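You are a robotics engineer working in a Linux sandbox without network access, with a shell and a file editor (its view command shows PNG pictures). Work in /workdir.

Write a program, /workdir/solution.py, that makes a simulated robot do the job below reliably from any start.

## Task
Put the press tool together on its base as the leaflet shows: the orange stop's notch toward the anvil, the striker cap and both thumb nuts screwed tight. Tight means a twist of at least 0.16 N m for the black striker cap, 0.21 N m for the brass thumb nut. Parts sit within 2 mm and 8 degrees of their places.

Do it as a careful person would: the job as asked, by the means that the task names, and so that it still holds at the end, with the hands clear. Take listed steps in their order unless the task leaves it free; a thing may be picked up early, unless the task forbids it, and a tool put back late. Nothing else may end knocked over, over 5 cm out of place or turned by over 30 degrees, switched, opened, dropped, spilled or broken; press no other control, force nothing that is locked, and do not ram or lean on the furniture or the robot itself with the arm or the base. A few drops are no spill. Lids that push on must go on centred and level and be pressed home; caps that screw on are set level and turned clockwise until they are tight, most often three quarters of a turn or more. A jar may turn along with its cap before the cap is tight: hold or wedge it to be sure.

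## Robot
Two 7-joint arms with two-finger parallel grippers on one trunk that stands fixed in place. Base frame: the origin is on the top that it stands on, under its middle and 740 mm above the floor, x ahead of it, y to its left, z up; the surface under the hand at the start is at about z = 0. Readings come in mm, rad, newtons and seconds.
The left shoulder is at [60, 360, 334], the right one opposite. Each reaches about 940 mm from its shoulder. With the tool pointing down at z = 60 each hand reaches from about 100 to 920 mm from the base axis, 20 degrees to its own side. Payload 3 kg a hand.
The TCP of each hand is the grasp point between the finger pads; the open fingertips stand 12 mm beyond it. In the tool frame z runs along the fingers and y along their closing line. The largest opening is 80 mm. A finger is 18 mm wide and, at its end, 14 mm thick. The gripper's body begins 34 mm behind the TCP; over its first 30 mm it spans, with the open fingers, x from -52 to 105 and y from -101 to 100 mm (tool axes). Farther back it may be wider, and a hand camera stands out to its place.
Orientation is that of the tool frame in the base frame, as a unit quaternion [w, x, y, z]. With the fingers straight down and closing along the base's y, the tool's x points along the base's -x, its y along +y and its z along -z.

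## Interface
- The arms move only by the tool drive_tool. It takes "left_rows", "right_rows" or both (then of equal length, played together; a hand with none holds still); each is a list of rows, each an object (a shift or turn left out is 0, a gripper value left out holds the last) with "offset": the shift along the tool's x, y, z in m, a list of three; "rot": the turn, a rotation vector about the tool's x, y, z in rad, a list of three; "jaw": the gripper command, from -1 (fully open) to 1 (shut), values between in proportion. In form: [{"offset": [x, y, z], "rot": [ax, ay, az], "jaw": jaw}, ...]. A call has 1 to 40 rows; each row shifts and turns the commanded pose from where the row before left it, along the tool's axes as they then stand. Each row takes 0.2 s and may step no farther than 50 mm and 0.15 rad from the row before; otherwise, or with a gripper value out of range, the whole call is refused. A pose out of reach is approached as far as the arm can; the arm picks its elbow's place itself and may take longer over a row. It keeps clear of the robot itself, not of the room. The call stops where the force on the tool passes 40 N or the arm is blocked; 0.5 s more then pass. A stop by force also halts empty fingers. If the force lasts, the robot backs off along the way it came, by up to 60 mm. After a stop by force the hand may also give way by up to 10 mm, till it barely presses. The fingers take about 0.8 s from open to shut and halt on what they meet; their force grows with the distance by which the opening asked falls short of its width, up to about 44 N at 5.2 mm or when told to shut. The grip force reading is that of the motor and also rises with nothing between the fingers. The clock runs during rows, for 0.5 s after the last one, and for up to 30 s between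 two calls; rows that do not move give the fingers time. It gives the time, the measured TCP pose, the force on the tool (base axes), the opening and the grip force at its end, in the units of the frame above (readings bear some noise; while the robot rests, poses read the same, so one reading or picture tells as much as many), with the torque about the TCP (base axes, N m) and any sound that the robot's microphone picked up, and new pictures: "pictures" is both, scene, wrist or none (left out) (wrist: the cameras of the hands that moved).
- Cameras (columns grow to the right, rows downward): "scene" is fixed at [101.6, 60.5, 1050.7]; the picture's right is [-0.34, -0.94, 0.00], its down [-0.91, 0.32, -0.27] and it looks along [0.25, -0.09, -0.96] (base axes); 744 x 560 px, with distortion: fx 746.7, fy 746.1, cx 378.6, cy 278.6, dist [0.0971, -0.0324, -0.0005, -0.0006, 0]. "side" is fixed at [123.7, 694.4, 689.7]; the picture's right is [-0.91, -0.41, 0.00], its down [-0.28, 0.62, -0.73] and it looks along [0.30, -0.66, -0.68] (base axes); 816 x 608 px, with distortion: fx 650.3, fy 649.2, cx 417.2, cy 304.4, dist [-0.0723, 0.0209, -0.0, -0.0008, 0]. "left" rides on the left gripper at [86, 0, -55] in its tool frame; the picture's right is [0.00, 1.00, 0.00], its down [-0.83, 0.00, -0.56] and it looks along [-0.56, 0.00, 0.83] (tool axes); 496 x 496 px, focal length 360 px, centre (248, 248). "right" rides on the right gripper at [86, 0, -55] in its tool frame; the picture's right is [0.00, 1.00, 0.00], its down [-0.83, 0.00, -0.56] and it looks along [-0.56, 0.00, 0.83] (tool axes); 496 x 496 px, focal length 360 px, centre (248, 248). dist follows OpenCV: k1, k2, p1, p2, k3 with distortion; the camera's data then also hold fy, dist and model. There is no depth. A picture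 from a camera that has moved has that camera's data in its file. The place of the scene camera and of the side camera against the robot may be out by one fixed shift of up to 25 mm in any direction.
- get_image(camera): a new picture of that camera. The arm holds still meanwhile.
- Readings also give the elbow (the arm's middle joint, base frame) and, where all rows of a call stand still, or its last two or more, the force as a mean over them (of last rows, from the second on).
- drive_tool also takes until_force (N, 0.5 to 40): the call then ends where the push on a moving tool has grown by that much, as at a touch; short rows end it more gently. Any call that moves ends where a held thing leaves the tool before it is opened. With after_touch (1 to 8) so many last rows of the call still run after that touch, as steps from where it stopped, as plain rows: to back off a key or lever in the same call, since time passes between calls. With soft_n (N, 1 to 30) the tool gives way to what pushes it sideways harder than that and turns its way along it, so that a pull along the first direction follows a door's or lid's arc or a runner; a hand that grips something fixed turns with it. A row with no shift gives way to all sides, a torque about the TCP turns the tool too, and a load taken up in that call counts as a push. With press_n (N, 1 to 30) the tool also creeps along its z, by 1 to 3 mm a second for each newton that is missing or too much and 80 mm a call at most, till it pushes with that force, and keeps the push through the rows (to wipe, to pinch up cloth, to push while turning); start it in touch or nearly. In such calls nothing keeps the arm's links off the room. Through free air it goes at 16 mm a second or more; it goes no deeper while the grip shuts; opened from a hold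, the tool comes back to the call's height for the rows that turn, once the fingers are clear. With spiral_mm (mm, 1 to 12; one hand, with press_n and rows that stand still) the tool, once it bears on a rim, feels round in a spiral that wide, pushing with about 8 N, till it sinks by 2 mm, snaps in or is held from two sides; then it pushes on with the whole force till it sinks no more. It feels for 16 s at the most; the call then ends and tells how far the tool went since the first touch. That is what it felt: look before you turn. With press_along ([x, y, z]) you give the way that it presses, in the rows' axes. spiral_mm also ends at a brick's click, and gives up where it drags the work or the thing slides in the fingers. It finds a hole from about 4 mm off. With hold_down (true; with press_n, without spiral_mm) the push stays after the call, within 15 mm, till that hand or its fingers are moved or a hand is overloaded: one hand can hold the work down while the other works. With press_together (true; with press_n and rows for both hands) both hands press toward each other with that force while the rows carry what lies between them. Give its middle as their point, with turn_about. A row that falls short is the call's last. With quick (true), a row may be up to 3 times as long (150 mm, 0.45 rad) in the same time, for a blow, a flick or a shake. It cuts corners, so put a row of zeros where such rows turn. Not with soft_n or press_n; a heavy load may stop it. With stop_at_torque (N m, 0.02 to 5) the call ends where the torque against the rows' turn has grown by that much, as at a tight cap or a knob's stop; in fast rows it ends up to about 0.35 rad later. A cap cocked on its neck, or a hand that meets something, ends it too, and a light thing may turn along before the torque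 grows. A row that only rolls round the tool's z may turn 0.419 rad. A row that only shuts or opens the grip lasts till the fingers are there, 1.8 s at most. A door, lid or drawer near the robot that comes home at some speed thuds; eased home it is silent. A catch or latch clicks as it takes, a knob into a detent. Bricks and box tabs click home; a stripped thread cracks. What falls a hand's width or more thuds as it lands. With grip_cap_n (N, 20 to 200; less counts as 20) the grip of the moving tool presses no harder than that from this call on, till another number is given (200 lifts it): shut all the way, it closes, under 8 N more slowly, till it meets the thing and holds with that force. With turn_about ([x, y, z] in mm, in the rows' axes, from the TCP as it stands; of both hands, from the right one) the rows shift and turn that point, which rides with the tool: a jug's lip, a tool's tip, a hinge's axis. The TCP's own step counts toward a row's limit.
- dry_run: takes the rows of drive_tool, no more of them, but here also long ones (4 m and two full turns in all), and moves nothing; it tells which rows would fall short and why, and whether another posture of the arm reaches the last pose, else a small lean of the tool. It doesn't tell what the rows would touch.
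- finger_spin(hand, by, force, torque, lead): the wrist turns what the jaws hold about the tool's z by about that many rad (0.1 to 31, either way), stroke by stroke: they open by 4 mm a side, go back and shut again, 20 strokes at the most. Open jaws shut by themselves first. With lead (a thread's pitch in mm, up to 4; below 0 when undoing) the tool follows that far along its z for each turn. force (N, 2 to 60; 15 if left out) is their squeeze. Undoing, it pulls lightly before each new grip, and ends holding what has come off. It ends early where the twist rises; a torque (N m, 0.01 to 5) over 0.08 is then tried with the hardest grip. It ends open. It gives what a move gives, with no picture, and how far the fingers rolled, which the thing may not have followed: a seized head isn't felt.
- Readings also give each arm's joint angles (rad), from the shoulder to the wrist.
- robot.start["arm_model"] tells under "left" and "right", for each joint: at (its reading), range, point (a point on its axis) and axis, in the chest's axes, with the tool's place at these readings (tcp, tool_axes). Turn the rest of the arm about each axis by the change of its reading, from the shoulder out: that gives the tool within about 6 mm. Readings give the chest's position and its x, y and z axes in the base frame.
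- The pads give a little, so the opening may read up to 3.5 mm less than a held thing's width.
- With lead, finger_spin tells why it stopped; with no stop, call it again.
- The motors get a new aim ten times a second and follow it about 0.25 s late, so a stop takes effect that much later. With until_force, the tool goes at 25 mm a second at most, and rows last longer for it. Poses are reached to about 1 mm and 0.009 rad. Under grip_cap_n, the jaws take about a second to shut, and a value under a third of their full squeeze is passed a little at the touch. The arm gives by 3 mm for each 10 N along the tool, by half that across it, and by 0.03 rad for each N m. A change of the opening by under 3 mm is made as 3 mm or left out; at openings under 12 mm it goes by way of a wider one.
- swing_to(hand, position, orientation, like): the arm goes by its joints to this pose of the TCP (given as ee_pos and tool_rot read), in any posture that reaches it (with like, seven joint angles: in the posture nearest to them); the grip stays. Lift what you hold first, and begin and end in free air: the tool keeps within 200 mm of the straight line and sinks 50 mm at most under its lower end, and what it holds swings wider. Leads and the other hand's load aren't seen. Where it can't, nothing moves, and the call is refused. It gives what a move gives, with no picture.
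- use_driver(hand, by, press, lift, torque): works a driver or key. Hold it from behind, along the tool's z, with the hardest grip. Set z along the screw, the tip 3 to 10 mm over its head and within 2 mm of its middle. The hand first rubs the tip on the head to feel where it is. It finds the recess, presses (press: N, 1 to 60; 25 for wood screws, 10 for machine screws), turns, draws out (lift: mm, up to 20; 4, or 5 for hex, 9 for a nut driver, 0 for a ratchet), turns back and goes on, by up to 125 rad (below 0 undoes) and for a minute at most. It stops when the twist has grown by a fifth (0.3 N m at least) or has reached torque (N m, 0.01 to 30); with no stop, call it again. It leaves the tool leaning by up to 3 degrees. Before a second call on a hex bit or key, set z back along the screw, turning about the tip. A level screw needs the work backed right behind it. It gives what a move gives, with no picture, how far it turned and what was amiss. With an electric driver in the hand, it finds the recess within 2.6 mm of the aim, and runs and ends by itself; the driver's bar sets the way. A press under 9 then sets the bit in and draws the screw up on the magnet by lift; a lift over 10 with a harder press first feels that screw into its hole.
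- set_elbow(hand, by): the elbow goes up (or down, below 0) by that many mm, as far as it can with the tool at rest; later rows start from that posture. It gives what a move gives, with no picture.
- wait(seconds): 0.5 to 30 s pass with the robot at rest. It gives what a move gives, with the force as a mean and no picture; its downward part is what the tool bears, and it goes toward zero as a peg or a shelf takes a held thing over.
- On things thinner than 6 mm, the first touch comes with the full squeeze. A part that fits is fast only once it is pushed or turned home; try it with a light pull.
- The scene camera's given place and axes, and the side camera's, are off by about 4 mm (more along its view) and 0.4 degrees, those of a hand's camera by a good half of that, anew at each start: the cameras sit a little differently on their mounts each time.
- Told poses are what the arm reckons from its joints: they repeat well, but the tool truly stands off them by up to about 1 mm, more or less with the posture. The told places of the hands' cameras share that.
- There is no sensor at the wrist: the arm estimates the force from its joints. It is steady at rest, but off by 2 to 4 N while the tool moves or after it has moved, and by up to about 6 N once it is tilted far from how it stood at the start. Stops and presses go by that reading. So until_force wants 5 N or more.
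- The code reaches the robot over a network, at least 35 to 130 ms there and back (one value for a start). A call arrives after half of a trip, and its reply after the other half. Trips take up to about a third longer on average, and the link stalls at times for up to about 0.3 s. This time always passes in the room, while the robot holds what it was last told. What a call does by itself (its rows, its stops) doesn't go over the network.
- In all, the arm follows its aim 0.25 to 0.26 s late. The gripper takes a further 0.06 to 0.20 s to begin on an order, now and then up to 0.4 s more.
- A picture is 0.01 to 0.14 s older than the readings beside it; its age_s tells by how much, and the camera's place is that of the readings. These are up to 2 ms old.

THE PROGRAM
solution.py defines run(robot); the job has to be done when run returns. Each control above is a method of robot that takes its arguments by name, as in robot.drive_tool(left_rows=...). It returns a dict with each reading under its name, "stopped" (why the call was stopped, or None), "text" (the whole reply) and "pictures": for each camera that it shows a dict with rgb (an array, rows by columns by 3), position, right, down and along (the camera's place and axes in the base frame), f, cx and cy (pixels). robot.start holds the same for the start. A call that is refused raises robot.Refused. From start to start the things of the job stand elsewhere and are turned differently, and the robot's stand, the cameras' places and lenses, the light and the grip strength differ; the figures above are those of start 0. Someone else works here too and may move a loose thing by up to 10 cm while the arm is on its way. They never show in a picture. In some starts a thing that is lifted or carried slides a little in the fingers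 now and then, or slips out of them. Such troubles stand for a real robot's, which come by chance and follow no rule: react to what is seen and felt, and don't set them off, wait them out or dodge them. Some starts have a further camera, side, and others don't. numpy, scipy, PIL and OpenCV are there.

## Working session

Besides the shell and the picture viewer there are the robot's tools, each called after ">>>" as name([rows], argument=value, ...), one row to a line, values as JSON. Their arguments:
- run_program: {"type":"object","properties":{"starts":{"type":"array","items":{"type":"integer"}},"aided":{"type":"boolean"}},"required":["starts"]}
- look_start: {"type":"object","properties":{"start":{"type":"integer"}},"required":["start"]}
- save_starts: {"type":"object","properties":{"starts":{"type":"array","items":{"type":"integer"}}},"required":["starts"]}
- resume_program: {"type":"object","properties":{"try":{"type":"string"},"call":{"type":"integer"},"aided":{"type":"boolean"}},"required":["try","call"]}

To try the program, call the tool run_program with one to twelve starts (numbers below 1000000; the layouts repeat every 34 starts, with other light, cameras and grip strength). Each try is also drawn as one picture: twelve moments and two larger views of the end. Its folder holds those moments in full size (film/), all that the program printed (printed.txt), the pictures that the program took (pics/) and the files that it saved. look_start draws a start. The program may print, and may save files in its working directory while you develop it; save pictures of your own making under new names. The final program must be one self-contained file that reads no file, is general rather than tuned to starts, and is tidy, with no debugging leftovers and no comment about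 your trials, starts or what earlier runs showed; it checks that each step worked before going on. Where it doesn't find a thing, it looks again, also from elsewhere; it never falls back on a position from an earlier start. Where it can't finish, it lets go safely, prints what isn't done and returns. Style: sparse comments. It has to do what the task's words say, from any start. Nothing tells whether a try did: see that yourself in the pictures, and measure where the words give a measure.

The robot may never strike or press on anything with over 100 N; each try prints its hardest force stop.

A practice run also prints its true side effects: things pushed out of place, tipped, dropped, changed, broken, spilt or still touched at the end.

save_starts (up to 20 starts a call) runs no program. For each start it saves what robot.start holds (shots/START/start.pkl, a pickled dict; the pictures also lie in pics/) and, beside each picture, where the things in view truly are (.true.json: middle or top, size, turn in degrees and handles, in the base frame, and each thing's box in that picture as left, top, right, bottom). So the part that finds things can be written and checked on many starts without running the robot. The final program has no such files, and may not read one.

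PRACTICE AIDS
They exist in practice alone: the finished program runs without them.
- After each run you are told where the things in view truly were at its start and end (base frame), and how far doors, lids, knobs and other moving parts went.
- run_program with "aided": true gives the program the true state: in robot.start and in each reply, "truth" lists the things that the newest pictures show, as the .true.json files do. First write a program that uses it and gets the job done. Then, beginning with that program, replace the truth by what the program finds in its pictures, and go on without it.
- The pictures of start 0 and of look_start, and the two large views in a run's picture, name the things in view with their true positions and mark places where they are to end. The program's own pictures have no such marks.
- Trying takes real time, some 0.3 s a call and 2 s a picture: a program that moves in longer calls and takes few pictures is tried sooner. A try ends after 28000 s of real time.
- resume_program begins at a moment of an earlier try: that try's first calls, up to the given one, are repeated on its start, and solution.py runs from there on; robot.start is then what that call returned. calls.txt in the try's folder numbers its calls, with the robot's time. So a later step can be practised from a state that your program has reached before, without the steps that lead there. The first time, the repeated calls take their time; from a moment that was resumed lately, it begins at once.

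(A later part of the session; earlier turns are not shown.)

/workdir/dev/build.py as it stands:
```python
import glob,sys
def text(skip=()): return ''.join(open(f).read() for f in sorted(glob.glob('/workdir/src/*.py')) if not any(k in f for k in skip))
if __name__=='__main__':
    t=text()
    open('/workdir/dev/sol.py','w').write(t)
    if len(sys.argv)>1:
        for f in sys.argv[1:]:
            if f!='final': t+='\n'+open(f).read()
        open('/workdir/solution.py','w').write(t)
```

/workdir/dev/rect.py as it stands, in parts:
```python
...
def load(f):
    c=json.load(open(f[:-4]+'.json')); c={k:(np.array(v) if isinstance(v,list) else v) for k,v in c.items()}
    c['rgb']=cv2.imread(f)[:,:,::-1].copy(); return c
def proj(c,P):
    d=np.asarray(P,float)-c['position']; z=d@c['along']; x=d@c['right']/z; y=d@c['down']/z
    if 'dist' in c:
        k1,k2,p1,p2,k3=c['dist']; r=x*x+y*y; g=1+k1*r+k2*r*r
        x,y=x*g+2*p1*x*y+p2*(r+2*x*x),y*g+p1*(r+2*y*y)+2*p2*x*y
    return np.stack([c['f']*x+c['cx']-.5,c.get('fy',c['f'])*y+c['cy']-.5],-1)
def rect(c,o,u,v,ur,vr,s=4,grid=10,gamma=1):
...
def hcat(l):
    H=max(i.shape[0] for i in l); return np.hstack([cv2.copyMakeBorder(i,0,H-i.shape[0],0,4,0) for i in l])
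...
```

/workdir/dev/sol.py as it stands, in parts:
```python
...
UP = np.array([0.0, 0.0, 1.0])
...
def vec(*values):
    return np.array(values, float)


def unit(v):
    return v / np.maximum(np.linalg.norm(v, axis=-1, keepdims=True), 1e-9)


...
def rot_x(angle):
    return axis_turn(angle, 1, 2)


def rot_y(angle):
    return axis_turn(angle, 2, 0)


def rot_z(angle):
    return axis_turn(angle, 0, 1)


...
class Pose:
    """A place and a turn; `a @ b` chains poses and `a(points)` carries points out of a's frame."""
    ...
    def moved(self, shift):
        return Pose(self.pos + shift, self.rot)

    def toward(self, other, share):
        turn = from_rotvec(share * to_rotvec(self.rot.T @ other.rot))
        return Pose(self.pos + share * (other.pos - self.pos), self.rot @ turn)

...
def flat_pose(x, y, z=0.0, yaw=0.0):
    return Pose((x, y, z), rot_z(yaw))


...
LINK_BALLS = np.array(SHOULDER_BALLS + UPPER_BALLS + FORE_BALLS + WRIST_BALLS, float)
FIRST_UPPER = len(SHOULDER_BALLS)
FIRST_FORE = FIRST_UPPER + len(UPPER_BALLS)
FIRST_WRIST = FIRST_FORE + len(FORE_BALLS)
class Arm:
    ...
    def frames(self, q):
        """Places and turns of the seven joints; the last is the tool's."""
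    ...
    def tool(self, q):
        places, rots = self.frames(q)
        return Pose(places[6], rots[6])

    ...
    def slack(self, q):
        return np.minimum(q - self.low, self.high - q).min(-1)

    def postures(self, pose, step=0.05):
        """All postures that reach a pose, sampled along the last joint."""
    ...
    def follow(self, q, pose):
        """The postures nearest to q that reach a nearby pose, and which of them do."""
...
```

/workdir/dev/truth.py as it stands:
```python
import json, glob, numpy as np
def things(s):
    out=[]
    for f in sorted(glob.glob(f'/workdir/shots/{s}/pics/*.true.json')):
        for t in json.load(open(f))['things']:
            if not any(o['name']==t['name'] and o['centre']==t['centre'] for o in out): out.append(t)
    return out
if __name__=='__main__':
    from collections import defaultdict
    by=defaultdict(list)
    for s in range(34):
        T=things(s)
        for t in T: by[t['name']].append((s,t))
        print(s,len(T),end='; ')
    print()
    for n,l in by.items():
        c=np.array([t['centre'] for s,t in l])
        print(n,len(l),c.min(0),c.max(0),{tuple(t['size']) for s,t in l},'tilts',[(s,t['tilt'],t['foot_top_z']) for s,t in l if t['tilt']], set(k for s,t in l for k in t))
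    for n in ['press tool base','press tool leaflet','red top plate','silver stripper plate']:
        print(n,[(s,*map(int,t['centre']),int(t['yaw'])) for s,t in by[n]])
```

View /workdir/view/a.png

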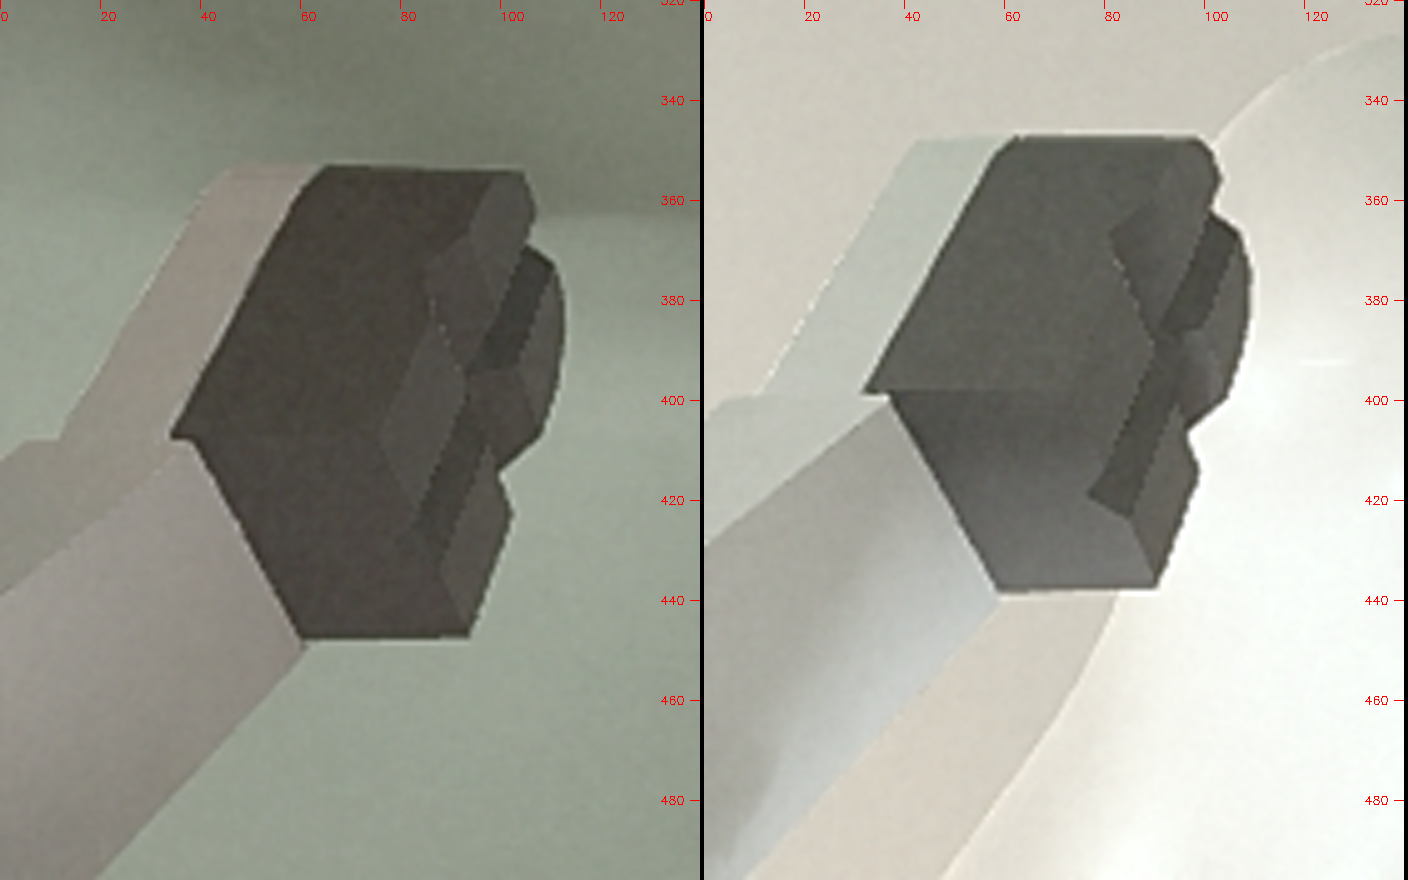

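```bash
cd /workdir; cat > src/10_shapes.py <<'E'


# ---------------------------------------------------------------- shapes

class Solid:
    """An upright prism whose outline is a rectangle with round corners, or a circle."""

    def __init__(self, half_x, half_y, corner, z0, z1, x=0.0, y=0.0, bevel=0.5):
        self.centre = vec(x, y, (z0 + z1) / 2)
        self.half = vec(half_x, half_y, (z1 - z0) / 2)
        self.corner, self.bevel, self.z0, self.z1 = corner, bevel, z0, z1
        self.round = corner == half_x == half_y

    def distance(self, points):
        d = np.abs(points - self.centre) - self.half
        dx, dy, dz = d[..., 0] + self.corner, d[..., 1] + self.corner, d[..., 2]
        side = np.hypot(np.maximum(dx, 0), np.maximum(dy, 0)) + np.minimum(np.maximum(dx, dy), 0) - self.corner
        return np.hypot(np.maximum(side, 0), np.maximum(dz, 0)) + np.minimum(np.maximum(side, dz), 0)

    def hides(self, points, eye, grow):
        """Which points lie in or behind the solid, grown by a margin, as seen from the eye."""
        start, ray = points - self.centre, eye - points + 1e-9
        half = self.half + grow - (0 if self.round else 0.3 * self.corner * vec(1, 1, 0))
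        a, b = (-half - start) / ray, (half - start) / ray
        enter, leave = np.maximum(np.minimum(a, b).max(1), 0), np.minimum(np.maximum(a, b).min(1), 1)
        hidden = enter < leave
        if self.round:
            nearest = -(start[:, :2] * ray[:, :2]).sum(1) / (ray[:, :2] ** 2).sum(1)
            at = start + np.clip(nearest, enter, np.maximum(enter, leave))[:, None] * ray
            hidden &= np.hypot(at[:, 0], at[:, 1]) < half[0]
        return hidden

    def outline(self, step):
        """Points round the outline at z = 0, with their outward normals."""
        core = self.half[:2] - self.corner
        points, normals = [], []
        for k, signs in enumerate(((1, 1), (-1, 1), (-1, -1), (1, -1))):
            count = max(int(self.corner * np.pi / 2 / step + 0.5), 5 if self.round else 1)
            angle = (k + (np.arange(count) + 0.5) / count) * np.pi / 2
            arc = np.c_[np.cos(angle), np.sin(angle)]
            count = int(2 * core[k % 2] / step)
            out = rot_z((k + 1) * np.pi / 2)[:2, 0]
            run = np.outer((np.arange(count) + 0.5) / max(count, 1) * 2 * core[k % 2], (-out[1], out[0]))
            points += [core * signs + self.corner * arc, core * signs + self.corner * out + run]
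            normals += [arc, np.tile(out, (count, 1))]
        points, normals = np.concatenate(points) + self.centre[:2], np.concatenate(normals)
        return np.c_[points, np.zeros(len(points))], np.c_[normals, np.zeros(len(points))]

    def silhouette(self, eye, step):
        """Points and tangents of the outer contour as seen from the eye."""
        ring, out = self.outline(step)
        facing = ((eye - ring) * out).sum(1)
        points, tangents = [], []
        for z, up in ((self.z1, 1), (self.z0, -1)):
            height = (eye[2] - z) * up
            on = facing * height < 0
            normal = unit(abs(height) * out[on] + np.abs(facing[on, None]) * up * UP)
            points.append(ring[on] + z * UP + self.bevel * (normal - out[on] - up * UP))
            tangents.append(np.cross(UP, out[on]))
        away = np.hypot(*(eye - self.centre)[:2])
        if self.round and away > self.corner:
            bearing = np.arctan2(*(eye - self.centre)[1::-1])
            view = max(away / np.linalg.norm(eye - self.centre), 0.2)
            heights = np.arange(self.z0 + 1.5, self.z1 - 1, step / view)
            for side in (1, -1):
                foot = self.centre * (1, 1, 0) + self.corner * rot_z(bearing + side * np.arccos(self.corner / away))[:, 0]
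                points.append(foot + np.outer(heights, UP))
                tangents.append(np.tile(UP, (len(heights), 1)))
        return np.concatenate(points), np.concatenate(tangents)


def drum(radius, z0, z1, x=0.0, y=0.0, bevel=0.5):
    return Solid(radius, radius, radius, z0, z1, x, y, bevel)


def circle(radius, z, x=0.0, y=0.0):
    ring, out = drum(radius, 0, 0, x, y).outline(2.0)
    return ring + z * UP, np.cross(UP, out)


def stroke(*corners, step=2.0):
    points, tangents = [], []
    for a, b in zip(np.array(corners[:-1], float), np.array(corners[1:], float)):
        count = max(int(np.linalg.norm(b - a) / step), 2)
        points.append(a + np.outer((np.arange(count) + 0.5) / count, b - a))
        tangents.append(np.tile(unit(b - a), (count, 1)))
    return np.concatenate(points), np.concatenate(tangents)


class Shape:
    """Solids, and marks on them such as the rims of holes. The origin is the middle of the foot."""

    def __init__(self, solids, marks=(), step=2.0, cut=None):
        self.solids, self.marks, self.step, self.cut = solids, marks, step, cut
        self.height = max((s.z1 for s in solids), default=0)
        self.radius = max((np.hypot(*s.centre[:2]) + np.hypot(*(s.half[:2] - s.corner)) + s.corner
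                           for s in solids), default=0)
        self.round = all(s.round and not s.centre[:2].any() for s in solids)

    def distance(self, points):
        return np.min([s.distance(points) for s in self.solids], axis=0)

    def hides(self, points, eye, grow):
        hidden = np.zeros(len(points), bool)
        for s in self.solids:
            hidden |= s.hides(points, eye, grow)
        return hidden

    def edges(self, eye):
        """Points and tangents of the edges that the eye sees."""
        parts = [s.silhouette(eye, self.step) for s in self.solids] + list(self.marks)
        points, tangents = (np.concatenate(column) for column in zip(*parts))
        shown = ~self.hides(points, eye, -0.9)
        if self.cut:
            shown &= self.cut.distance(points) > 0
        return points[shown], tangents[shown]


POST_X, POST_TOP, BASE_TOP = 60.0, 122.0, 20.0
DOWEL_X, DOWEL_Y = 24.0, 36.0

SHAPES = {
    "base": Shape(
        [Solid(85, 52, 6, 0, BASE_TOP, bevel=1.0)]
        + [drum(r, z0, z1, s * POST_X) for s in (1, -1) for r, z0, z1 in ((8, BASE_TOP, 100), (5, 100, POST_TOP))],
        [stroke((-25, -36, BASE_TOP), (25, -36, BASE_TOP), (0, -48, BASE_TOP), (-25, -36, BASE_TOP)),
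         circle(16.4, BASE_TOP)] + [circle(5.3, BASE_TOP, s * DOWEL_X, DOWEL_Y) for s in (1, -1)], step=3.0),
    "anvil": Shape([drum(15, 0, 22, bevel=1.0)], [circle(10, 22)]),
    "dowel": Shape([drum(4, 0, 34, bevel=1.0)], [circle(4, 33.2)], step=1.2),
    "stop": Shape([Solid(36, 11, 0.5, 0, 12)],
                  [stroke((-11, -10, 12), (0, -2, 12), (11, -10, 12))] + [circle(5, 12, s * DOWEL_X) for s in (1, -1)],
                  cut=Solid(12, 1, 0, -1, 13, y=-11)),
    "collar": Shape([drum(13, 0, 26)], [circle(9, 26)]),
    "stripper": Shape([Solid(78, 18, 6, 0, 8)], [circle(7, 8)] + [circle(9.3, 8, s * POST_X) for s in (1, -1)], step=3.0),
    "spring": Shape([drum(13, 0, 32)], [circle(8.7, 32)]),
    "plate": Shape([Solid(80, 23, 7, 0, 14), drum(14, 14, 20)], [circle(9.3, 14, s * POST_X) for s in (1, -1)], step=3.0),
    "punch": Shape([drum(6, 0, 57), drum(10, 57, 67)], step=1.5),
    "cap": Shape([drum(19, 0, 22, bevel=1.0), drum(10, 22, 32)]),
    "nut": Shape([drum(16, 3, 16), drum(10, 0, 3)], [circle(5.7, 16)]),
    "block": Shape([Solid(70, 23, 3, 0, 20)], step=3.0),
    "rack": Shape([Solid(6, 105, 0.5, 0, 14, x=s * 30) for s in (1, -1)]
                  + [Solid(24, 6, 0.5, 0, 8, y=s * 90) for s in (1, -1)], step=4.0),
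    "leaflet": Shape([Solid(210, 148.5, 0.5, -4, 0, y=148.5)], step=8.0),
}
LEAFLET_LEAN = np.radians(63)


class Thing:
    """A shape somewhere in the room; `doubt` is the margin that the arms keep to it."""

    def __init__(self, kind, pose, doubt=2.0, shape=None):
        self.kind, self.pose, self.doubt = kind, pose, doubt
        self.shape = shape or SHAPES[kind]
        self.fitted = False

    @property
    def middle(self):
        return self.pose(self.shape.height / 2 * UP)

    def distance(self, points):
        return self.shape.distance(self.pose.inverse()(points)) - self.doubt

    def hides(self, points, eye, grow=1.0):
        inverse = self.pose.inverse()
        return self.shape.hides(inverse(points), inverse(eye), grow)
E
cat > src/25_plan.py <<'E'


# ---------------------------------------------------------------- clearance and planning

def box_balls(x, y, z, radius, spacing):
    """Balls that line the faces of a box given by its three spans."""
    axes = [np.linspace(lo + radius, hi - radius, max(int(np.ceil((hi - lo - 2 * radius) / spacing)), 1) + 1)
            for lo, hi in map(sorted, (x, y, z))]
    grid = np.stack(np.meshgrid(*axes), -1).reshape(-1, 3)
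    grid = grid[((grid == grid.min(0)) | (grid == grid.max(0))).any(1)]
    return np.c_[grid, np.full(len(grid), radius)]


HAND_BODY = np.concatenate([
    box_balls((-21, 21), (-103, 103), (-52, -34), 7, 9),
    box_balls((-22, 22), (-103, 103), (-118, -44), 21, 14),
    box_balls((-32, 32), (-45, 45), (-125, -70), 24, 16),
    box_balls((-52, -28), (-16, 16), (-83, -44), 2, 8),
    box_balls((75, 111), (-16, 16), (-86, -49), 4, 8),
    [(x, 0, -95 + (x - 28) * 0.39, 8) for x in range(28, 85, 6)]])
HAND_CORE = np.array([(0, y, z, 24) for y in (-80, -40, 0, 40, 80) for z in (-55, -92)]
                     + [(93, 0, -67, 22), (55, 0, -84, 10), (-40, 0, -62, 22), (0, 0, -10, 24)], float)
HAND_MIDDLE, HAND_RADIUS = vec(0, 0, -50), 135.0
FAR = 60.0


def hand_balls(gap, load=None):
    """The hand in the tool's frame, with a held thing whose pose is given in that frame."""
    balls = [HAND_BODY]
    for s in (1, -1):
        for half, inner, outer, z in ((9, 0, 15, (-5, 12)), (10, 6, 21, (-14, -4)), (10.5, 10, 27, (-34, -13))):
            balls.append(box_balls((-half, half), (s * (gap / 2 + inner), s * (gap / 2 + outer)), z, 2, 6))
    for solid in load.shape.solids if load else ():
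        ring = solid.outline(8.0)[0]
        balls += [np.c_[load.pose(ring + z * UP), np.zeros(len(ring))] for z in (solid.z0, solid.z1)]
    return np.concatenate(balls)


def fixture(solids, pose, doubt):
    return Thing("fixture", pose, doubt, Shape(solids))


def arm_mount(shoulder):
    return fixture([drum(76, 0, 25), drum(67, 0, 90), drum(58, 0, 270), Solid(75, 92, 25, 0, 15, x=-78),
                    Solid(70, 66, 25, 0, 95, x=-75)], flat_pose(*shoulder[:2]), 5.0)


MAST = [fixture([drum(50, 0, 80), Solid(82, 27, 4, 96, 118, x=-8)], Pose(), 10.0),
        fixture([Solid(17, 17, 3, 0, 720)], Pose((0, 0, 116), rot_y(-0.2)), 14.0),
        fixture([Solid(60, 110, 10, 810, 920, x=-130)], Pose(), 14.0)]


class Room:
    """What is known of the table: its bounds and the things on it."""

    def __init__(self):
        self.right_wall, self.back_wall = -490.0, 730.0
        self.things = []

    def of(self, kind):
        return [t for t in self.things if t.kind == kind]

    def wall_gap(self, points):
        return np.minimum(points[..., 1] - self.right_wall, self.back_wall - points[..., 0])


class Planner:
    """Finds postures and ways for one arm, with the other arm standing in a given posture."""

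    def __init__(self, arm, room, other_arm, other_q, skip=()):
        self.arm, self.room = arm, room
        self.mount = arm_mount(arm.shoulder)
        self.tall = MAST + [arm_mount(other_arm.shoulder)]
        self.things = [t for t in room.things if t not in skip]
        self.other = np.r_[np.c_[other_arm.balls(other_q), LINK_BALLS[:, 4]],
                           np.c_[other_arm.tool(other_q)(HAND_CORE[:, :3]), HAND_CORE[:, 3]]]

    def other_gap(self, points):
        squares = (points ** 2).sum(-1)[..., None] - 2 * points @ self.other[:, :3].T + (self.other[:, :3] ** 2).sum(1)
        return (np.sqrt(np.maximum(squares, 0)) - self.other[:, 3]).min(-1) - 12

    def hand_gap(self, places, rots, balls):
        """Clearance of the hand at a batch of tool poses; the table counts only when it is touched."""
        points = places[:, None] + balls[:, :3] @ rots.transpose(0, 2, 1)
        gap = np.minimum((self.room.wall_gap(points) - balls[:, 3]).min(1), FAR)
        over_table = (points[..., 2] - balls[:, 3]).min(1)
        gap = np.where(over_table < -0.01, over_table, gap)
        middle = places + rots @ HAND_MIDDLE
        for distance in [t.distance for t in self.things + self.tall + [self.mount]] + [self.other_gap]:
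            near = distance(middle) < HAND_RADIUS + gap
            if near.any():
                gap[near] = np.minimum(gap[near], (distance(points[near]) - balls[:, 3]).min(1))
        return gap

    def arm_gap(self, q):
        """Clearance of the links at a batch of postures, from the room and from the robot."""
        centres, radii = self.arm.balls(q), LINK_BALLS[:, 4]
        moving, sizes = centres[:, FIRST_UPPER:], radii[FIRST_UPPER:]
        gaps = [self.room.wall_gap(moving), moving[..., 2] - 30, self.other_gap(moving)]
        lowest = (moving[..., 2] - sizes).min()
        gaps += [t.distance(moving) for t in self.tall + self.things
                 if t.kind in ("fixture", "leaflet") or t.pose.pos[2] + t.shape.height > lowest - FAR]
        gap = np.minimum((np.min(gaps, axis=0) - sizes).min(1), FAR)
        gap = np.minimum(gap, (self.mount.distance(centres[:, FIRST_FORE:]) - radii[FIRST_FORE:]).min(1))
        places, rots = self.arm.frames(q)
        ends = np.concatenate([centres[:, FIRST_WRIST:], places[:, 6:] + HAND_CORE[:, :3] @ rots[:, 6].transpose(0, 2, 1)], 1)
        near = slice(0, FIRST_UPPER + 3)
        apart = np.linalg.norm(ends[:, :, None] - centres[:, None, near], axis=-1)
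        own = apart - np.r_[radii[FIRST_WRIST:], HAND_CORE[:, 3]][:, None] - radii[near]
        return np.minimum(gap, own.min((1, 2)) - 5)

    def gap(self, q, balls):
        places, rots = self.arm.frames(q)
        return np.minimum(self.arm_gap(q), self.hand_gap(places[:, 6], rots[:, 6], balls))

    def strain(self, q, gap):
        """How awkward postures are."""
        twisted = 0.35 * np.abs(q[:, 2]) + 0.3 * np.abs(q[:, 4]) + 0.15 * np.abs(q[:, 0])
        stretched = 2 * np.maximum(1.0 - q[:, 3], 0)
        return (twisted + stretched + 8 * np.maximum(0.25 - self.arm.slack(q), 0)
                + 0.04 * np.maximum(40 - gap, 0))

    def reach(self, poses, balls, now):
        """The cost and the first posture of the best way to run through poses, or None."""
        steps = [poses[0]]
        for a, b in zip(poses, poses[1:]):
            length, angle = a.apart(b)
            count = int(max(length / 35, angle / 0.3)) + 1
            steps += [a.toward(b, (i + 1) / count) for i in range(count)]
        q = self.arm.postures(steps[-1], 0.03)
        q = q[(self.arm.slack(q) > 0.05) & (q[:, 3] > 0.62)]
        if not len(q):
            return None
        hand = self.hand_gap(np.array([p.pos for p in steps]), np.array([p.rot for p in steps]), balls).min()
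        if hand < 0:
            return None
        gap = self.arm_gap(q)
        q, cost = q[gap > 0], self.strain(q, gap)[gap > 0]
        order = np.argsort(cost)
        keep = np.r_[order[:6], order[6::max(len(order) // 14, 1)]]
        q, cost = q[keep], cost[keep]
        for pose in steps[-2::-1]:
            if not len(q):
                break
            q, good = self.arm.follow(q, pose)
            gap = self.arm_gap(q)
            good &= (gap > 0) & (self.arm.slack(q) > 0.05)
            q, cost = q[good], np.maximum(cost, self.strain(q, gap))[good]
        if not len(q):
            return None
        cost = cost + 0.08 * np.abs(q - now).sum(1) + 3 / (1.5 + hand)
        return cost.min(), q[cost.argmin()]

    def swing_is_clear(self, a, b, balls, margins):
        """Whether the straight way between two postures is clear and keeps the tool near its chord."""
        share = np.linspace(0, 1, int(np.abs(b - a).max() / 0.05) + 3)
        q = a + share[:, None] * (b - a)
        places = self.arm.frames(q)[0][:, 6]
        chord = places[0] + share[:, None] * (places[-1] - places[0])
        if np.linalg.norm(places - chord, axis=1).max() > 170 or places[:, 2].min() < places[[0, -1], 2].min() - 35:
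            return False
        travel = np.abs(b - a).max() * share
        wanted = np.minimum(np.minimum(margins[0] - 2 + 12 * travel, margins[1] - 2 + 12 * travel[::-1]), 14)
        return all((self.gap(q[k::3], balls) > wanted[k::3]).all() for k in (1, 2, 0))

    def route(self, start, goal, balls, rng):
        """Postures to swing through from start to goal, or None."""
        nodes = np.array([start, goal])
        for spread in (0, 0.4, 0.9, 1.6):
            if spread:
                extra = start + rng.random((70, 1)) * (goal - start) + rng.normal(0, spread, (70, 7)) * (.7, .6, .7, .6, 1, .7, .7)
                raised = [self.arm.follow(q[None], self.arm.tool(q).moved(spread * 130 * UP))[0] for q in (start, goal)]
                extra = np.clip(np.concatenate(raised + [extra]), self.arm.low + 0.1, self.arm.high - 0.1)
                extra = extra[self.gap(extra, balls) > 15]
                nodes = np.r_[nodes, extra[self.arm.frames(extra)[0][:, 6, 2] > 110][:24]]
            margins = self.gap(nodes, balls)
            places, rots = self.arm.frames(nodes)
            toll = 0.4 + np.maximum(places[:, 6, 2] - 250, 0) / 400 + (1 + rots[:, 6, 2, 2])
            length = np.linalg.norm(nodes[:, None] - nodes, axis=-1)
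            queue, done = [(length[0, 1], 0.0, [0])], set()
            for _ in range(260):
                if not queue:
                    break
                _, spent, path = heapq.heappop(queue)
                while path[-1] in done and queue:
                    _, spent, path = heapq.heappop(queue)
                if path[-1] in done or len(path) > 1 and not self.swing_is_clear(*nodes[path[-2:]], balls, margins[path[-2:]]):
                    continue
                if path[-1] == 1:
                    return list(nodes[path[1:]])
                done.add(path[-1])
                for n in set(range(len(nodes))) - done:
                    cost = spent + length[path[-1], n] + toll[n] * (n != 1)
                    heapq.heappush(queue, (cost + 1.5 * length[n, 1], cost, path + [n]))
        return None
E
python3 dev/build.py; cat > dev/tw.py <<'E'
# true worlds for offline checks
import sys; sys.path.insert(0,'/workdir/dev')
from sol import *
from truth import things
import pickle
np.set_printoptions(precision=2,suppress=True,linewidth=200)
KIND={'press tool base':'base','brass anvil':'anvil','steel dowel':'dowel','orange back stop':'stop','black stop collar':'collar','blue die spring':'spring','silver stripper plate':'stripper','red top plate':'plate','steel punch':'punch','black striker cap':'cap','brass thumb nut':'nut','wooden pin block':'block','wooden plate rest':'rack','press tool leaflet':'leaflet'}
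def true_things(T):
    out=[]
    for t in T:
        k=KIND.get(t['name'])
        if not k: continue
        x,y,z=t['centre'];a=np.radians(t['yaw'])
        if k=='leaflet': P=flat_pose(x,y,0,a)@Pose((0,-96.5,0),rot_x(LEAFLET_LEAN))
        else: P=flat_pose(x,y,z-t['size'][2]/2,a)
        out.append(Thing(k,P,10 if k=='leaflet' else 1))
    return out
def start(s): return pickle.load(open(f'/workdir/shots/{s}/start.pkl','rb'))
E
cat > /tmp/w.py <<'E'
import sys; sys.path.insert(0,'dev')
from tw import *
from rect import proj
W={}
for s in range(34):
    d=start(s); res=[]
    xs,ys=np.arange(-60,800,5.),np.arange(-1150,500,5.)
    g=np.stack(np.meshgrid(xs,ys,[0],indexing='ij'),-1)[:,:,0]
    for n,c in d['pictures'].items():
        l=np.log(cv2.GaussianBlur(c['rgb'].astype(np.float32),(0,0),1.2)+8); L=np.dstack([l[...,0]-l[...,1],l[...,2]-l[...,1]])
        m=proj(c,g).astype(np.float32); dd=g-c['position']; m[(dd@c['along'])/np.linalg.norm(dd,axis=-1)<.52]=-99
        v=cv2.remap(L,m[...,0],m[...,1],cv2.INTER_LINEAR,borderValue=(9,9))
        k=(-(v[...,0]+v[...,1])/2>.08)&(abs(v[...,0]-v[...,1])<.25)
        if k.sum()<100: res.append(None); continue
        t=np.median(v[k],0); G=np.linalg.norm(v-t,axis=-1)<.05
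        G=cv2.erode(G.astype(np.uint8),np.ones((7,1)))
        G2=cv2.morphologyEx(G,cv2.MORPH_OPEN,np.ones((3,9)))
        res.append((int(ys[G2.any(0)].min()),int(xs[G2.any(1)].max()+15)) if G2.any() else None)
    W[s]=min(r[0] for r in res if r)
    print(s,res,d['right_ee_pos'][1])
print(W)
E
python3 /tmp/w.py
```

```text
0 [(-600, 725), (-555, 745), (215, 735), (-625, 770)] -263.1
1 [(-530, 705), (-540, 745), (-75, 740), (-550, 745)] -317.3
2 [(-1045, 750), (-1035, 735), (-165, 745), (-1040, 745)] -780.2
3 [(-455, 735), (-430, 735), (40, 740), (-545, 745)] -141.5
4 [(-585, 700), (-590, 690), (175, 690), (-615, 695)] -359.8
5 [(-540, 745), (-440, 740), (-15, 740), (-560, 755)] -193.1
6 [(-565, 735), (-640, 740), (-290, 575), (-675, 750)] -513.3
7 [(-535, 765), (-535, 745), None, (-550, 750)] -360.9
8 [(-550, 645), (-500, 740), (135, 740), (-460, 745)] -185.1
9 [(-655, 665), (-515, 740), (-100, 740), (-605, 750)] -258.2
10 [(-560, 740), (-540, 740), (55, 740), (-570, 745)] -280.8
11 [(-1045, 750), (-1035, 735), (-330, 740), (-1045, 695)] -779.8
12 [(-645, 740), (-635, 735), (-145, 735), (-675, 745)] -346.2
13 [(-645, 715), (-625, 690), (205, 685), (-670, 695)] -334.9
14 [(-945, 735), (-825, 730), (-325, 740), (-950, 750)] -416.4
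15 [(-1045, 760), (-1030, 740), (-345, 745), (-1040, 740)] -779.4
16 [(-765, 760), (-740, 740), (-295, 520), (-765, 750)] -522.6
17 [(-660, 745), (-640, 740), None, (-665, 745)] -423.4
18 [(-550, 755), (-505, 745), (70, 740), (-565, 750)] -217.1
19 [(-770, 760), (-740, 745), (-385, 625), (-795, 770)] -485.2
20 [(-540, 745), (-540, 745), (230, 745), (-555, 740)] -263.8
21 [(-735, 745), (-740, 745), (85, 745), (-765, 750)] -506.7
22 [(-560, 745), (-465, 735), (295, 740), (-560, 755)] -179.7
23 [(-535, 765), (-540, 740), (290, 740), (-640, 790)] -295.9
24 [(-650, 745), (-615, 745), (140, 745), (-650, 750)] -309.8
25 [(-740, 750), (-740, 740), (105, 745), (-770, 535)] -454.8
26 [(-470, 700), (-480, 740), (90, 740), (-560, 740)] -172.6
27 [(-590, 630), (-585, 690), (175, 695), (-600, 695)] -320.2
28 [(-540, 700), (-540, 690), (315, 690), (-585, 705)] -307.7
29 [(-735, 745), (-735, 740), None, (-750, 740)] -456.8
30 [(-825, 755), (-835, 740), (-265, 745), (-865, 755)] -488.5
31 [(-645, 750), (-575, 740), None, (-640, 745)] -268.0
32 [(-670, 760), (-640, 745), (265, 740), (-665, 745)] -338.7
33 [(-445, 755), (-640, 745), (-235, 530), (-650, 745)] -429.0
{0: -625, 1: -550, 2: -1045, 3: -545, 4: -615, 5: -560, 6: -675, 7: -550, 8: -550, 9: -655, 10: -570, 11: -1045, 12: -675, 13: -670, 14: -950, 15: -1045, 16: -765, 17: -665, 18: -565, 19: -795, 20: -555, 21: -765, 22: -560, 23: -640, 24: -650, 25: -770, 26: -560, 27: -600, 28: -585, 29: -750, 30: -865, 31: -645, 32: -670, 33: -650}
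```

```bash
cd /workdir; cat >> dev/tw.py <<'E'
WALL={0:-540,1:-540,2:-1040,3:-540,4:-590,5:-540,6:-640,7:-540,8:-540,9:-540,10:-540,11:-1040,12:-640,13:-640,14:-940,15:-1040,16:-740,17:-640,18:-540,19:-740,20:-540,21:-740,22:-540,23:-540,24:-640,25:-740,26:-540,27:-590,28:-540,29:-740,30:-840,31:-640,32:-640,33:-640}
LEAF={2:(610,-380),3:(610,20),8:(610,0),11:(630,-410),14:(610,-350),15:(640,-460),18:(620,0),26:(610,20),32:(610,0)}
def true_room(s):
    r=Room(); r.right_wall=WALL[s]+5; r.back_wall=690 if s in(4,13,27,28) else 740
    T=things(s)
    if s in LEAF: T.append({'name':'press tool leaflet','centre':[*LEAF[s],133],'yaw':-90})
    r.things=true_things(T); return r
E
cat > /tmp/f.py <<'E'
import sys; sys.path.insert(0,'dev')
from tw import *
import time
GR={'anvil':(21.5,30),'dowel':(30,8),'stop':(14,72),'collar':(26,26),'stripper':(13,36),'spring':(32,26),'plate':(14,46),'punch':(67,20),'cap':(16,38),'nut':(15,32)}
PARK=np.array([0,-0.35,0,1.75,0,1.5,0])
def tool(p,yaw,lean=0,z=0): return Pose(p,rot_z(yaw)@TOOL_DOWN@rot_y(lean))
for s in map(int,sys.argv[1:]):
    d=start(s); room=true_room(s); t0=time.time()
    A={h:Arm(d['arm_model'][h],d['chest position']) for h in('left','right')}
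    def best(h,p,yaws,gap,skip,lean=0,up=90,load=None):
        o='left' if h=='right' else 'right'
        pl=Planner(A[h],room,A[o],PARK,skip); balls=hand_balls(gap); r=[]
        for y in yaws:
            T=tool(p,y,lean); x=pl.reach([T.moved(up*UP),T],balls,PARK)
            if x: r.append(x[0])
        return min(r) if r else None
    f=lambda c:'-' if c is None else '%.1f'%c
    out=[]
    B=room.of('base')[0]; ok={}
    for h in A:
        r=[best(h,B.pose((0,0,35)),B.pose.yaw+np.radians([40,-40,140,-140]),38,[],up=130)]
        r+=[best(h,B.pose((x,36,38)),B.pose.yaw+np.radians([0,90,180,270]),20,[],up=130) for x in(24,-24)]
        r+=[best(h,B.pose((0,36,34)),B.pose.yaw+np.radians([90,270]),80,[],up=130)]
        r+=[best(h,B.pose((x,0,93)),np.radians(np.arange(0,360,30)),36,[],up=80) for x in(60,-60)]
        r+=[best(h,B.pose((0,0,80)),B.pose.yaw+np.radians([0,180]),50,[],up=80)]
        ok[h]=all(r); out.append(h[0].upper()+':'+'/'.join(map(f,r)))
    for t in room.things:
        if t.kind not in GR: continue
        z,w=GR[t.kind]; p=t.pose((0,0,z))
        yaws=np.radians(np.arange(0,360,15)) if t.shape.round else t.pose.yaw+np.radians([90,270] if t.kind=='stop' else [0,180])
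        c={h:best(h,p,yaws,min(w+16,80),[t]) for h in A}
        if any(c[h] and ok[h] and c[h]<4 for h in A): continue
        m=f"{t.kind}({p[0]:.0f},{p[1]:.0f}) L{f(c['left'])} R{f(c['right'])}"
        if not any(c.values()):
            for lean in (.35,-.35,.7,-.7):
                m+=f" [{lean}:"+','.join(f(best(h,p+4*UP,yaws,min(w+16,80),[t],lean)) for h in A)+']'
        out.append(m)
    print(s,*out,'%.0fs'%(time.time()-t0),flush=True)
E
export OMP_NUM_THREADS=1 OPENBLAS_NUM_THREADS=1; (python3 /tmp/f.py $(seq 0 16) > /tmp/f1.txt & python3 /tmp/f.py $(seq 17 33) > /tmp/f2.txt; wait); cat /tmp/f1.txt /tmp/f2.txt
```

```text
0 L:1.9/1.8/1.9/2.0/0.9/0.9/1.0 R:1.9/1.9/1.9/2.0/0.9/0.9/1.0 23s
1 L:-/-/-/-/2.3/-/- R:2.0/1.9/1.9/2.1/1.0/1.1/1.2 collar(160,-219) L2.0 R- plate(463,405) L0.4 R- 28s
2 L:-/-/-/-/-/1.6/- R:3.7/2.2/2.6/2.5/2.1/3.4/3.3 stop(461,-294) L- R- [0.35:-,-] [-0.35:-,-] [0.7:-,-] [-0.7:-,-] collar(210,-375) L- R- [0.35:2.4,-] [-0.35:1.8,-] [0.7:1.4,3.5] [-0.7:-,-] nut(133,-456) L- R- [0.35:-,-] [-0.35:-,-] [0.7:-,-] [-0.7:-,-] nut(220,-446) L- R- [0.35:3.6,3.1] [-0.35:3.0,2.8] [0.7:2.6,2.0] [-0.7:-,-] 24s
3 L:1.9/1.9/1.9/2.0/1.0/1.4/1.0 R:1.9/1.9/1.9/2.0/0.9/1.0/1.1 collar(157,-261) L- R- [0.35:1.3,-] [-0.35:0.9,-] [0.7:0.9,-] [-0.7:-,-] 22s
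4 L:2.0/1.9/1.9/2.1/1.0/1.7/1.1 R:2.0/1.9/1.9/2.1/1.2/1.0/1.1 punch(141,-281) L- R- [0.35:-,-] [-0.35:2.0,-] [0.7:2.3,-] [-0.7:0.9,-] 31s
5 L:1.9/1.9/1.9/2.1/1.1/1.0/1.1 R:2.0/1.9/1.9/2.1/1.0/1.0/1.0 plate(462,129) L- R- [0.35:-,-] [-0.35:-,-] [0.7:-,-] [-0.7:-,-] 26s
6 L:2.0/1.9/1.9/2.0/1.0/0.9/1.1 R:-/-/-/-/-/2.1/- dowel(397,-406) L- R1.5 stripper(236,267) L- R0.6 cap(273,-434) L- R2.7 nut(211,-376) L- R- [0.35:2.3,3.5] [-0.35:1.8,3.4] [0.7:1.7,3.9] [-0.7:-,-] 26s
7 L:1.9/1.9/1.9/2.1/1.6/0.9/1.0 R:2.0/1.9/1.9/2.0/1.0/0.9/1.1 spring(90,-185) L- R- [0.35:1.6,3.9] [-0.35:1.4,3.7] [0.7:1.4,1.9] [-0.7:1.8,2.2] punch(155,-266) L- R- [0.35:2.5,-] [-0.35:1.2,-] [0.7:1.3,-] [-0.7:0.9,-] nut(89,55) L- R- [0.35:-,-] [-0.35:-,-] [0.7:-,-] [-0.7:-,-] 32s
8 L:-/2.6/3.0/3.3/3.2/-/- R:2.0/1.9/1.9/2.1/1.0/1.0/1.1 nut(228,-272) L1.1 R- 27s
9 L:1.9/1.9/1.8/2.0/0.9/0.9/1.1 R:1.9/1.9/1.9/2.0/0.9/0.9/1.0 17s
10 L:2.1/2.9/2.3/3.0/2.0/0.9/1.6 R:2.0/1.9/1.9/2.1/0.9/1.0/1.0 stripper(229,374) L- R- [0.35:-,-] [-0.35:-,-] [0.7:-,3.2] [-0.7:-,-] 26s
11 L:-/-/-/-/-/1.2/- R:3.9/2.5/2.9/3.0/2.8/3.8/4.0 anvil(240,-387) L- R- [0.35:2.1,3.4] [-0.35:2.0,3.2] [0.7:-,-] [-0.7:-,-] nut(209,-477) L- R- [0.35:-,3.0] [-0.35:-,2.8] [0.7:4.8,1.5] [-0.7:-,-] 25s
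12 L:2.0/2.0/1.9/2.1/1.0/1.0/1.1 R:2.7/2.9/4.3/4.4/1.4/2.5/2.3 33s
13 L:2.0/1.9/1.9/2.1/1.0/1.7/1.1 R:2.0/1.9/1.9/2.1/1.9/1.0/1.1 plate(127,93) L- R- [0.35:4.2,2.2] [-0.35:4.6,2.5] [0.7:-,-] [-0.7:-,-] nut(57,-172) L- R- [0.35:1.4,3.1] [-0.35:2.3,3.1] [0.7:2.7,5.1] [-0.7:-,-] nut(83,-53) L- R- [0.35:-,-] [-0.35:-,-] [0.7:-,-] [-0.7:-,-] 35s
14 L:-/2.0/1.9/2.1/-/1.1/1.9 R:2.9/2.1/3.8/3.0/0.8/-/2.3 anvil(266,-481) L- R2.9 dowel(380,-627) L- R0.5 dowel(380,-667) L- R0.5 stop(329,-230) L0.5 R3.0 collar(437,-203) L0.5 R0.4 spring(420,-528) L- R0.4 collar(343,-560) L- R1.3 spring(484,-687) L- R0.4 stripper(369,-5) L0.9 R0.8 plate(205,-330) L- R- [0.35:-,-] [-0.35:-,-] [0.7:2.2,-] [-0.7:-,-] punch(196,-483) L- R- [0.35:-,-] [-0.35:-,-] [0.7:2.7,1.7] [-0.7:2.5,1.8] cap(121,-702) L- R1.4 nut(250,-607) L- R2.3 nut(298,-741) L- R0.5 25s
15 L:-/-/-/-/-/1.3/- R:-/3.2/4.1/-/3.3/-/- anvil(73,-603) L- R2.8 dowel(272,-650) L- R1.6 dowel(278,-690) L- R1.1 stop(481,-378) L- R0.6 collar(341,-806) L- R0.5 spring(145,-720) L- R1.1 collar(183,-460) L- R- [0.35:-,-] [-0.35:-,-] [0.7:-,3.0] [-0.7:-,-] spring(416,-718) L- R0.5 stripper(190,-212) L0.9 R- plate(283,-123) L0.5 R2.1 punch(128,-778) L- R0.6 cap(362,-706) L- R0.6 nut(194,-543) L- R2.5 nut(427,-557) L- R0.4 20s
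16 L:2.0/1.9/1.9/2.1/0.9/1.0/1.1 R:2.1/2.2/3.1/3.0/0.9/2.4/1.7 plate(465,-72) L- R- [0.35:-,-] [-0.35:-,-] [0.7:-,-] [-0.7:-,-] punch(160,-259) L- R- [0.35:2.0,-] [-0.35:1.0,-] [0.7:1.0,4.2] [-0.7:0.9,3.0] 21s
17 L:2.0/2.2/2.1/2.4/1.0/1.0/1.2 R:2.0/1.9/2.0/2.1/1.0/1.4/1.1 anvil(222,-398) L- R- [0.35:1.8,4.3] [-0.35:1.7,4.1] [0.7:0.9,1.8] [-0.7:-,-] 31s
18 L:1.9/1.8/1.8/2.0/1.1/0.9/1.0 R:1.9/1.9/1.9/2.0/0.9/0.9/1.1 35s
19 L:2.0/1.9/1.9/2.2/1.0/1.0/1.1 R:2.3/2.4/3.7/3.3/1.0/2.8/1.9 stop(80,-214) L- R- [0.35:-,-] [-0.35:2.2,-] [0.7:2.6,2.8] [-0.7:-,-] 22s
20 L:2.0/1.9/1.9/2.0/1.0/0.9/1.1 R:1.9/1.9/1.9/2.0/1.0/0.9/1.1 stop(139,-53) L- R- [0.35:-,-] [-0.35:-,-] [0.7:-,-] [-0.7:-,-] 26s
21 L:2.1/2.0/2.2/2.2/1.0/1.7/1.4 R:-/-/4.2/4.5/-/-/- dowel(368,-444) L- R2.1 dowel(370,-484) L- R1.7 collar(539,-451) L- R0.4 spring(350,-653) L- R0.7 punch(363,-388) L- R2.6 nut(143,-448) L- R- [0.35:-,4.8] [-0.35:-,3.6] [0.7:-,-] [-0.7:-,-] nut(245,-568) L- R3.1 18s
22 L:-/3.0/2.4/3.2/-/2.3/3.5 R:2.0/1.9/1.9/2.1/1.0/1.0/1.2 stop(158,261) L- R- [0.35:-,-] [-0.35:-,1.2] [0.7:-,2.6] [-0.7:-,-] spring(207,-220) L0.7 R5.0 plate(417,367) L0.9 R- punch(69,-113) L1.9 R- 25s
23 L:1.9/2.2/1.9/2.0/1.7/0.9/1.0 R:1.9/1.9/1.9/2.1/1.0/0.9/1.1 nut(179,-333) L- R- [0.35:1.8,4.4] [-0.35:1.9,3.8] [0.7:1.1,-] [-0.7:-,-] 29s
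24 L:2.0/1.9/2.4/2.3/1.0/3.4/1.5 R:2.0/1.9/2.0/2.1/1.3/1.0/1.1 27s
25 L:1.9/1.9/1.9/2.0/0.9/0.9/1.1 R:1.9/1.8/1.8/2.0/0.8/1.5/1.0 cap(88,-221) L- R- [0.35:1.8,-] [-0.35:1.5,-] [0.7:1.1,3.3] [-0.7:-,-] nut(166,-488) L- R- [0.35:-,3.4] [-0.35:-,3.2] [0.7:-,2.4] [-0.7:-,-] 25s
26 L:1.9/1.9/1.8/2.0/0.9/1.7/1.1 R:2.0/1.9/1.9/2.1/1.0/0.9/1.1 17s
27 L:1.9/2.0/1.9/2.0/1.4/0.9/1.0 R:1.9/1.9/1.9/2.0/0.9/0.9/1.1 spring(491,-318) L- R- [0.35:-,0.8] [-0.35:-,0.9] [0.7:-,0.8] [-0.7:-,0.9] punch(139,-259) L- R- [0.35:3.2,-] [-0.35:1.7,-] [0.7:2.1,-] [-0.7:0.9,-] 27s
28 L:1.9/2.0/1.8/2.1/2.5/0.9/1.1 R:2.0/1.9/1.8/2.0/1.0/0.9/1.1 stop(145,216) L- R- [0.35:-,-] [-0.35:-,-] [0.7:-,1.5] [-0.7:-,-] spring(114,41) L- R- [0.35:2.3,1.8] [-0.35:2.6,1.7] [0.7:1.2,1.0] [-0.7:1.3,0.9] 33s
29 L:2.0/1.9/1.8/2.0/1.0/0.9/1.1 R:1.9/1.8/1.8/2.0/2.0/0.9/1.0 collar(141,-253) L- R- [0.35:1.7,-] [-0.35:1.2,-] [0.7:1.2,3.7] [-0.7:-,-] spring(124,-198) L- R- [0.35:1.0,4.6] [-0.35:1.1,4.4] [0.7:1.1,1.9] [-0.7:1.2,2.2] nut(200,-417) L- R- [0.35:3.0,4.8] [-0.35:2.8,3.3] [0.7:1.1,3.4] [-0.7:-,-] 34s
30 L:2.0/1.9/1.9/2.1/1.0/1.0/1.0 R:4.7/3.2/3.1/3.9/-/3.6/- anvil(361,-439) L- R2.4 dowel(313,-550) L- R2.7 dowel(337,-582) L- R1.7 spring(210,-628) L- R2.3 collar(397,-387) L- R1.6 spring(201,-428) L- R- [0.35:-,-] [-0.35:2.9,-] [0.7:1.2,2.9] [-0.7:1.4,2.7] punch(433,-644) L- R0.4 cap(446,-508) L- R0.4 nut(511,-431) L- R1.2 21s
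31 L:3.4/2.7/2.2/-/4.1/2.1/3.0 R:2.1/2.1/1.9/-/1.1/1.0/1.2 anvil(217,-122) L0.5 R2.9 dowel(390,-280) L0.5 R1.6 dowel(394,-320) L0.6 R1.6 stop(381,140) L0.6 R0.5 collar(301,-390) L1.4 R3.0 spring(347,-36) L0.5 R0.5 collar(194,-264) L1.8 R- spring(490,-377) L- R0.3 stripper(206,227) L- R0.6 plate(389,277) L2.6 R1.5 punch(540,-469) L- R0.3 cap(587,-230) L1.6 R0.4 nut(406,-188) L0.5 R0.4 nut(329,-458) L- R2.8 28s
32 L:2.0/1.9/1.9/2.0/0.9/1.0/1.1 R:1.9/1.9/1.9/2.0/0.9/1.0/1.1 collar(127,-6) L- R- [0.35:-,-] [-0.35:1.3,1.3] [0.7:0.9,0.9] [-0.7:-,-] 30s
33 L:1.9/1.9/1.9/2.0/1.0/0.9/1.1 R:1.9/2.1/1.8/2.0/1.8/0.8/1.0 punch(216,-471) L- R- [0.35:-,-] [-0.35:-,-] [0.7:1.7,1.7] [-0.7:1.5,2.0] 22s
```

```bash
cd /workdir; cat > /tmp/g.py <<'E'
import sys; sys.path.insert(0,'dev')
from tw import *
d=start(15); A={h:Arm(d['arm_model'][h],d['chest position']) for h in('left','right')}
PARK=np.array([0,-0.35,0,1.75,0,1.5,0])
room=Room(); room.right_wall=-1040
pl=Planner(A['right'],room,A['left'],PARK)
a=A['right']
for z in (15,40,90,130,170,220):
    o=[]
    for r in (140,170,200,220,240,260,280,300):
        Q=np.concatenate([a.postures(Pose((60+r,-360,z),rot_z(y)@TOOL_DOWN),.02) for y in np.radians(np.arange(0,360,30))])
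        if not len(Q): o.append('        none      '); continue
        sl=a.slack(Q); g=pl.arm_gap(Q); k=sl>.05
        o.append('r%d sl%.2f g%4.0f  '%(r,sl.max(),g[k].max() if k.any() else -99))
        if z in(40,130) and r in (200,260) and k.any(): print('   ',z,r,Q[k][np.argmin(pl.strain(Q[k],g[k]))])
    print(z,*o)
E
python3 /tmp/g.py; python3 - <<'E'
import sys; sys.path.insert(0,'dev')
from rect import *
from tw import *
c=load('runs/006_start5/pics/045_left.png'); c2=load('runs/006_start5/pics/051_right.png')
L=flat_pose(626,41,0,np.radians(-89))
a=rect(c2,L((210,0,0)),L.rot[:,1],(0,0,-1),(-120,130),(-290,20),2.5)
s=start(4)['pictures']['side']; L=flat_pose(550,-61,0,np.radians(-91))
b=rect(s,L((-210,0,0)),L.rot[:,1],(0,0,-1),(-120,130),(-290,20),2.5)
cv2.imwrite('view/a.png',hcat([a,b]))
E
```

```text
15 r140 sl0.10 g  30   r170 sl0.17 g  60   r200 sl0.25 g  60   r220 sl0.30 g  60   r240 sl0.35 g  60   r260 sl0.41 g  60   r280 sl0.38 g  60   r300 sl0.33 g  60  
    40 200 [ 0.02  0.25 -0.22  2.81 -2.63 -0.11  0.87]
    40 260 [ 0.32  0.35 -0.53  2.68 -2.32 -0.24  0.57]
40 r140 sl0.07 g  30   r170 sl0.15 g  60   r200 sl0.23 g  60   r220 sl0.28 g  60   r240 sl0.34 g  60   r260 sl0.35 g  60   r280 sl0.31 g  60   r300 sl0.27 g  60  
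90 r140 sl0.04 g -99   r170 sl0.12 g -11   r200 sl0.20 g  41   r220 sl0.25 g  60   r240 sl0.23 g  60   r260 sl0.20 g  60   r280 sl0.18 g  60   r300 sl0.15 g  60  
    130 200 [-1.21 -0.2   1.06  2.83 -2.73 -0.44 -1.07]
    130 260 [ 1.16  0.18 -1.28  2.63 -2.77 -0.48 -0.97]
130 r140 sl0.03 g -99   r170 sl0.11 g  18   r200 sl0.13 g  29   r220 sl0.12 g  40   r240 sl0.11 g  59   r260 sl0.09 g  60   r280 sl0.07 g  60   r300 sl0.13 g  60  
170         none       r170 sl0.00 g -99   r200 sl0.00 g -99           none               none       r260 sl0.02 g -99   r280 sl0.08 g  54   r300 sl0.14 g  60  
220         none               none               none               none       r240 sl0.01 g -99   r260 sl0.07 g  57   r280 sl0.13 g  60   r300 sl0.18 g  60  
```

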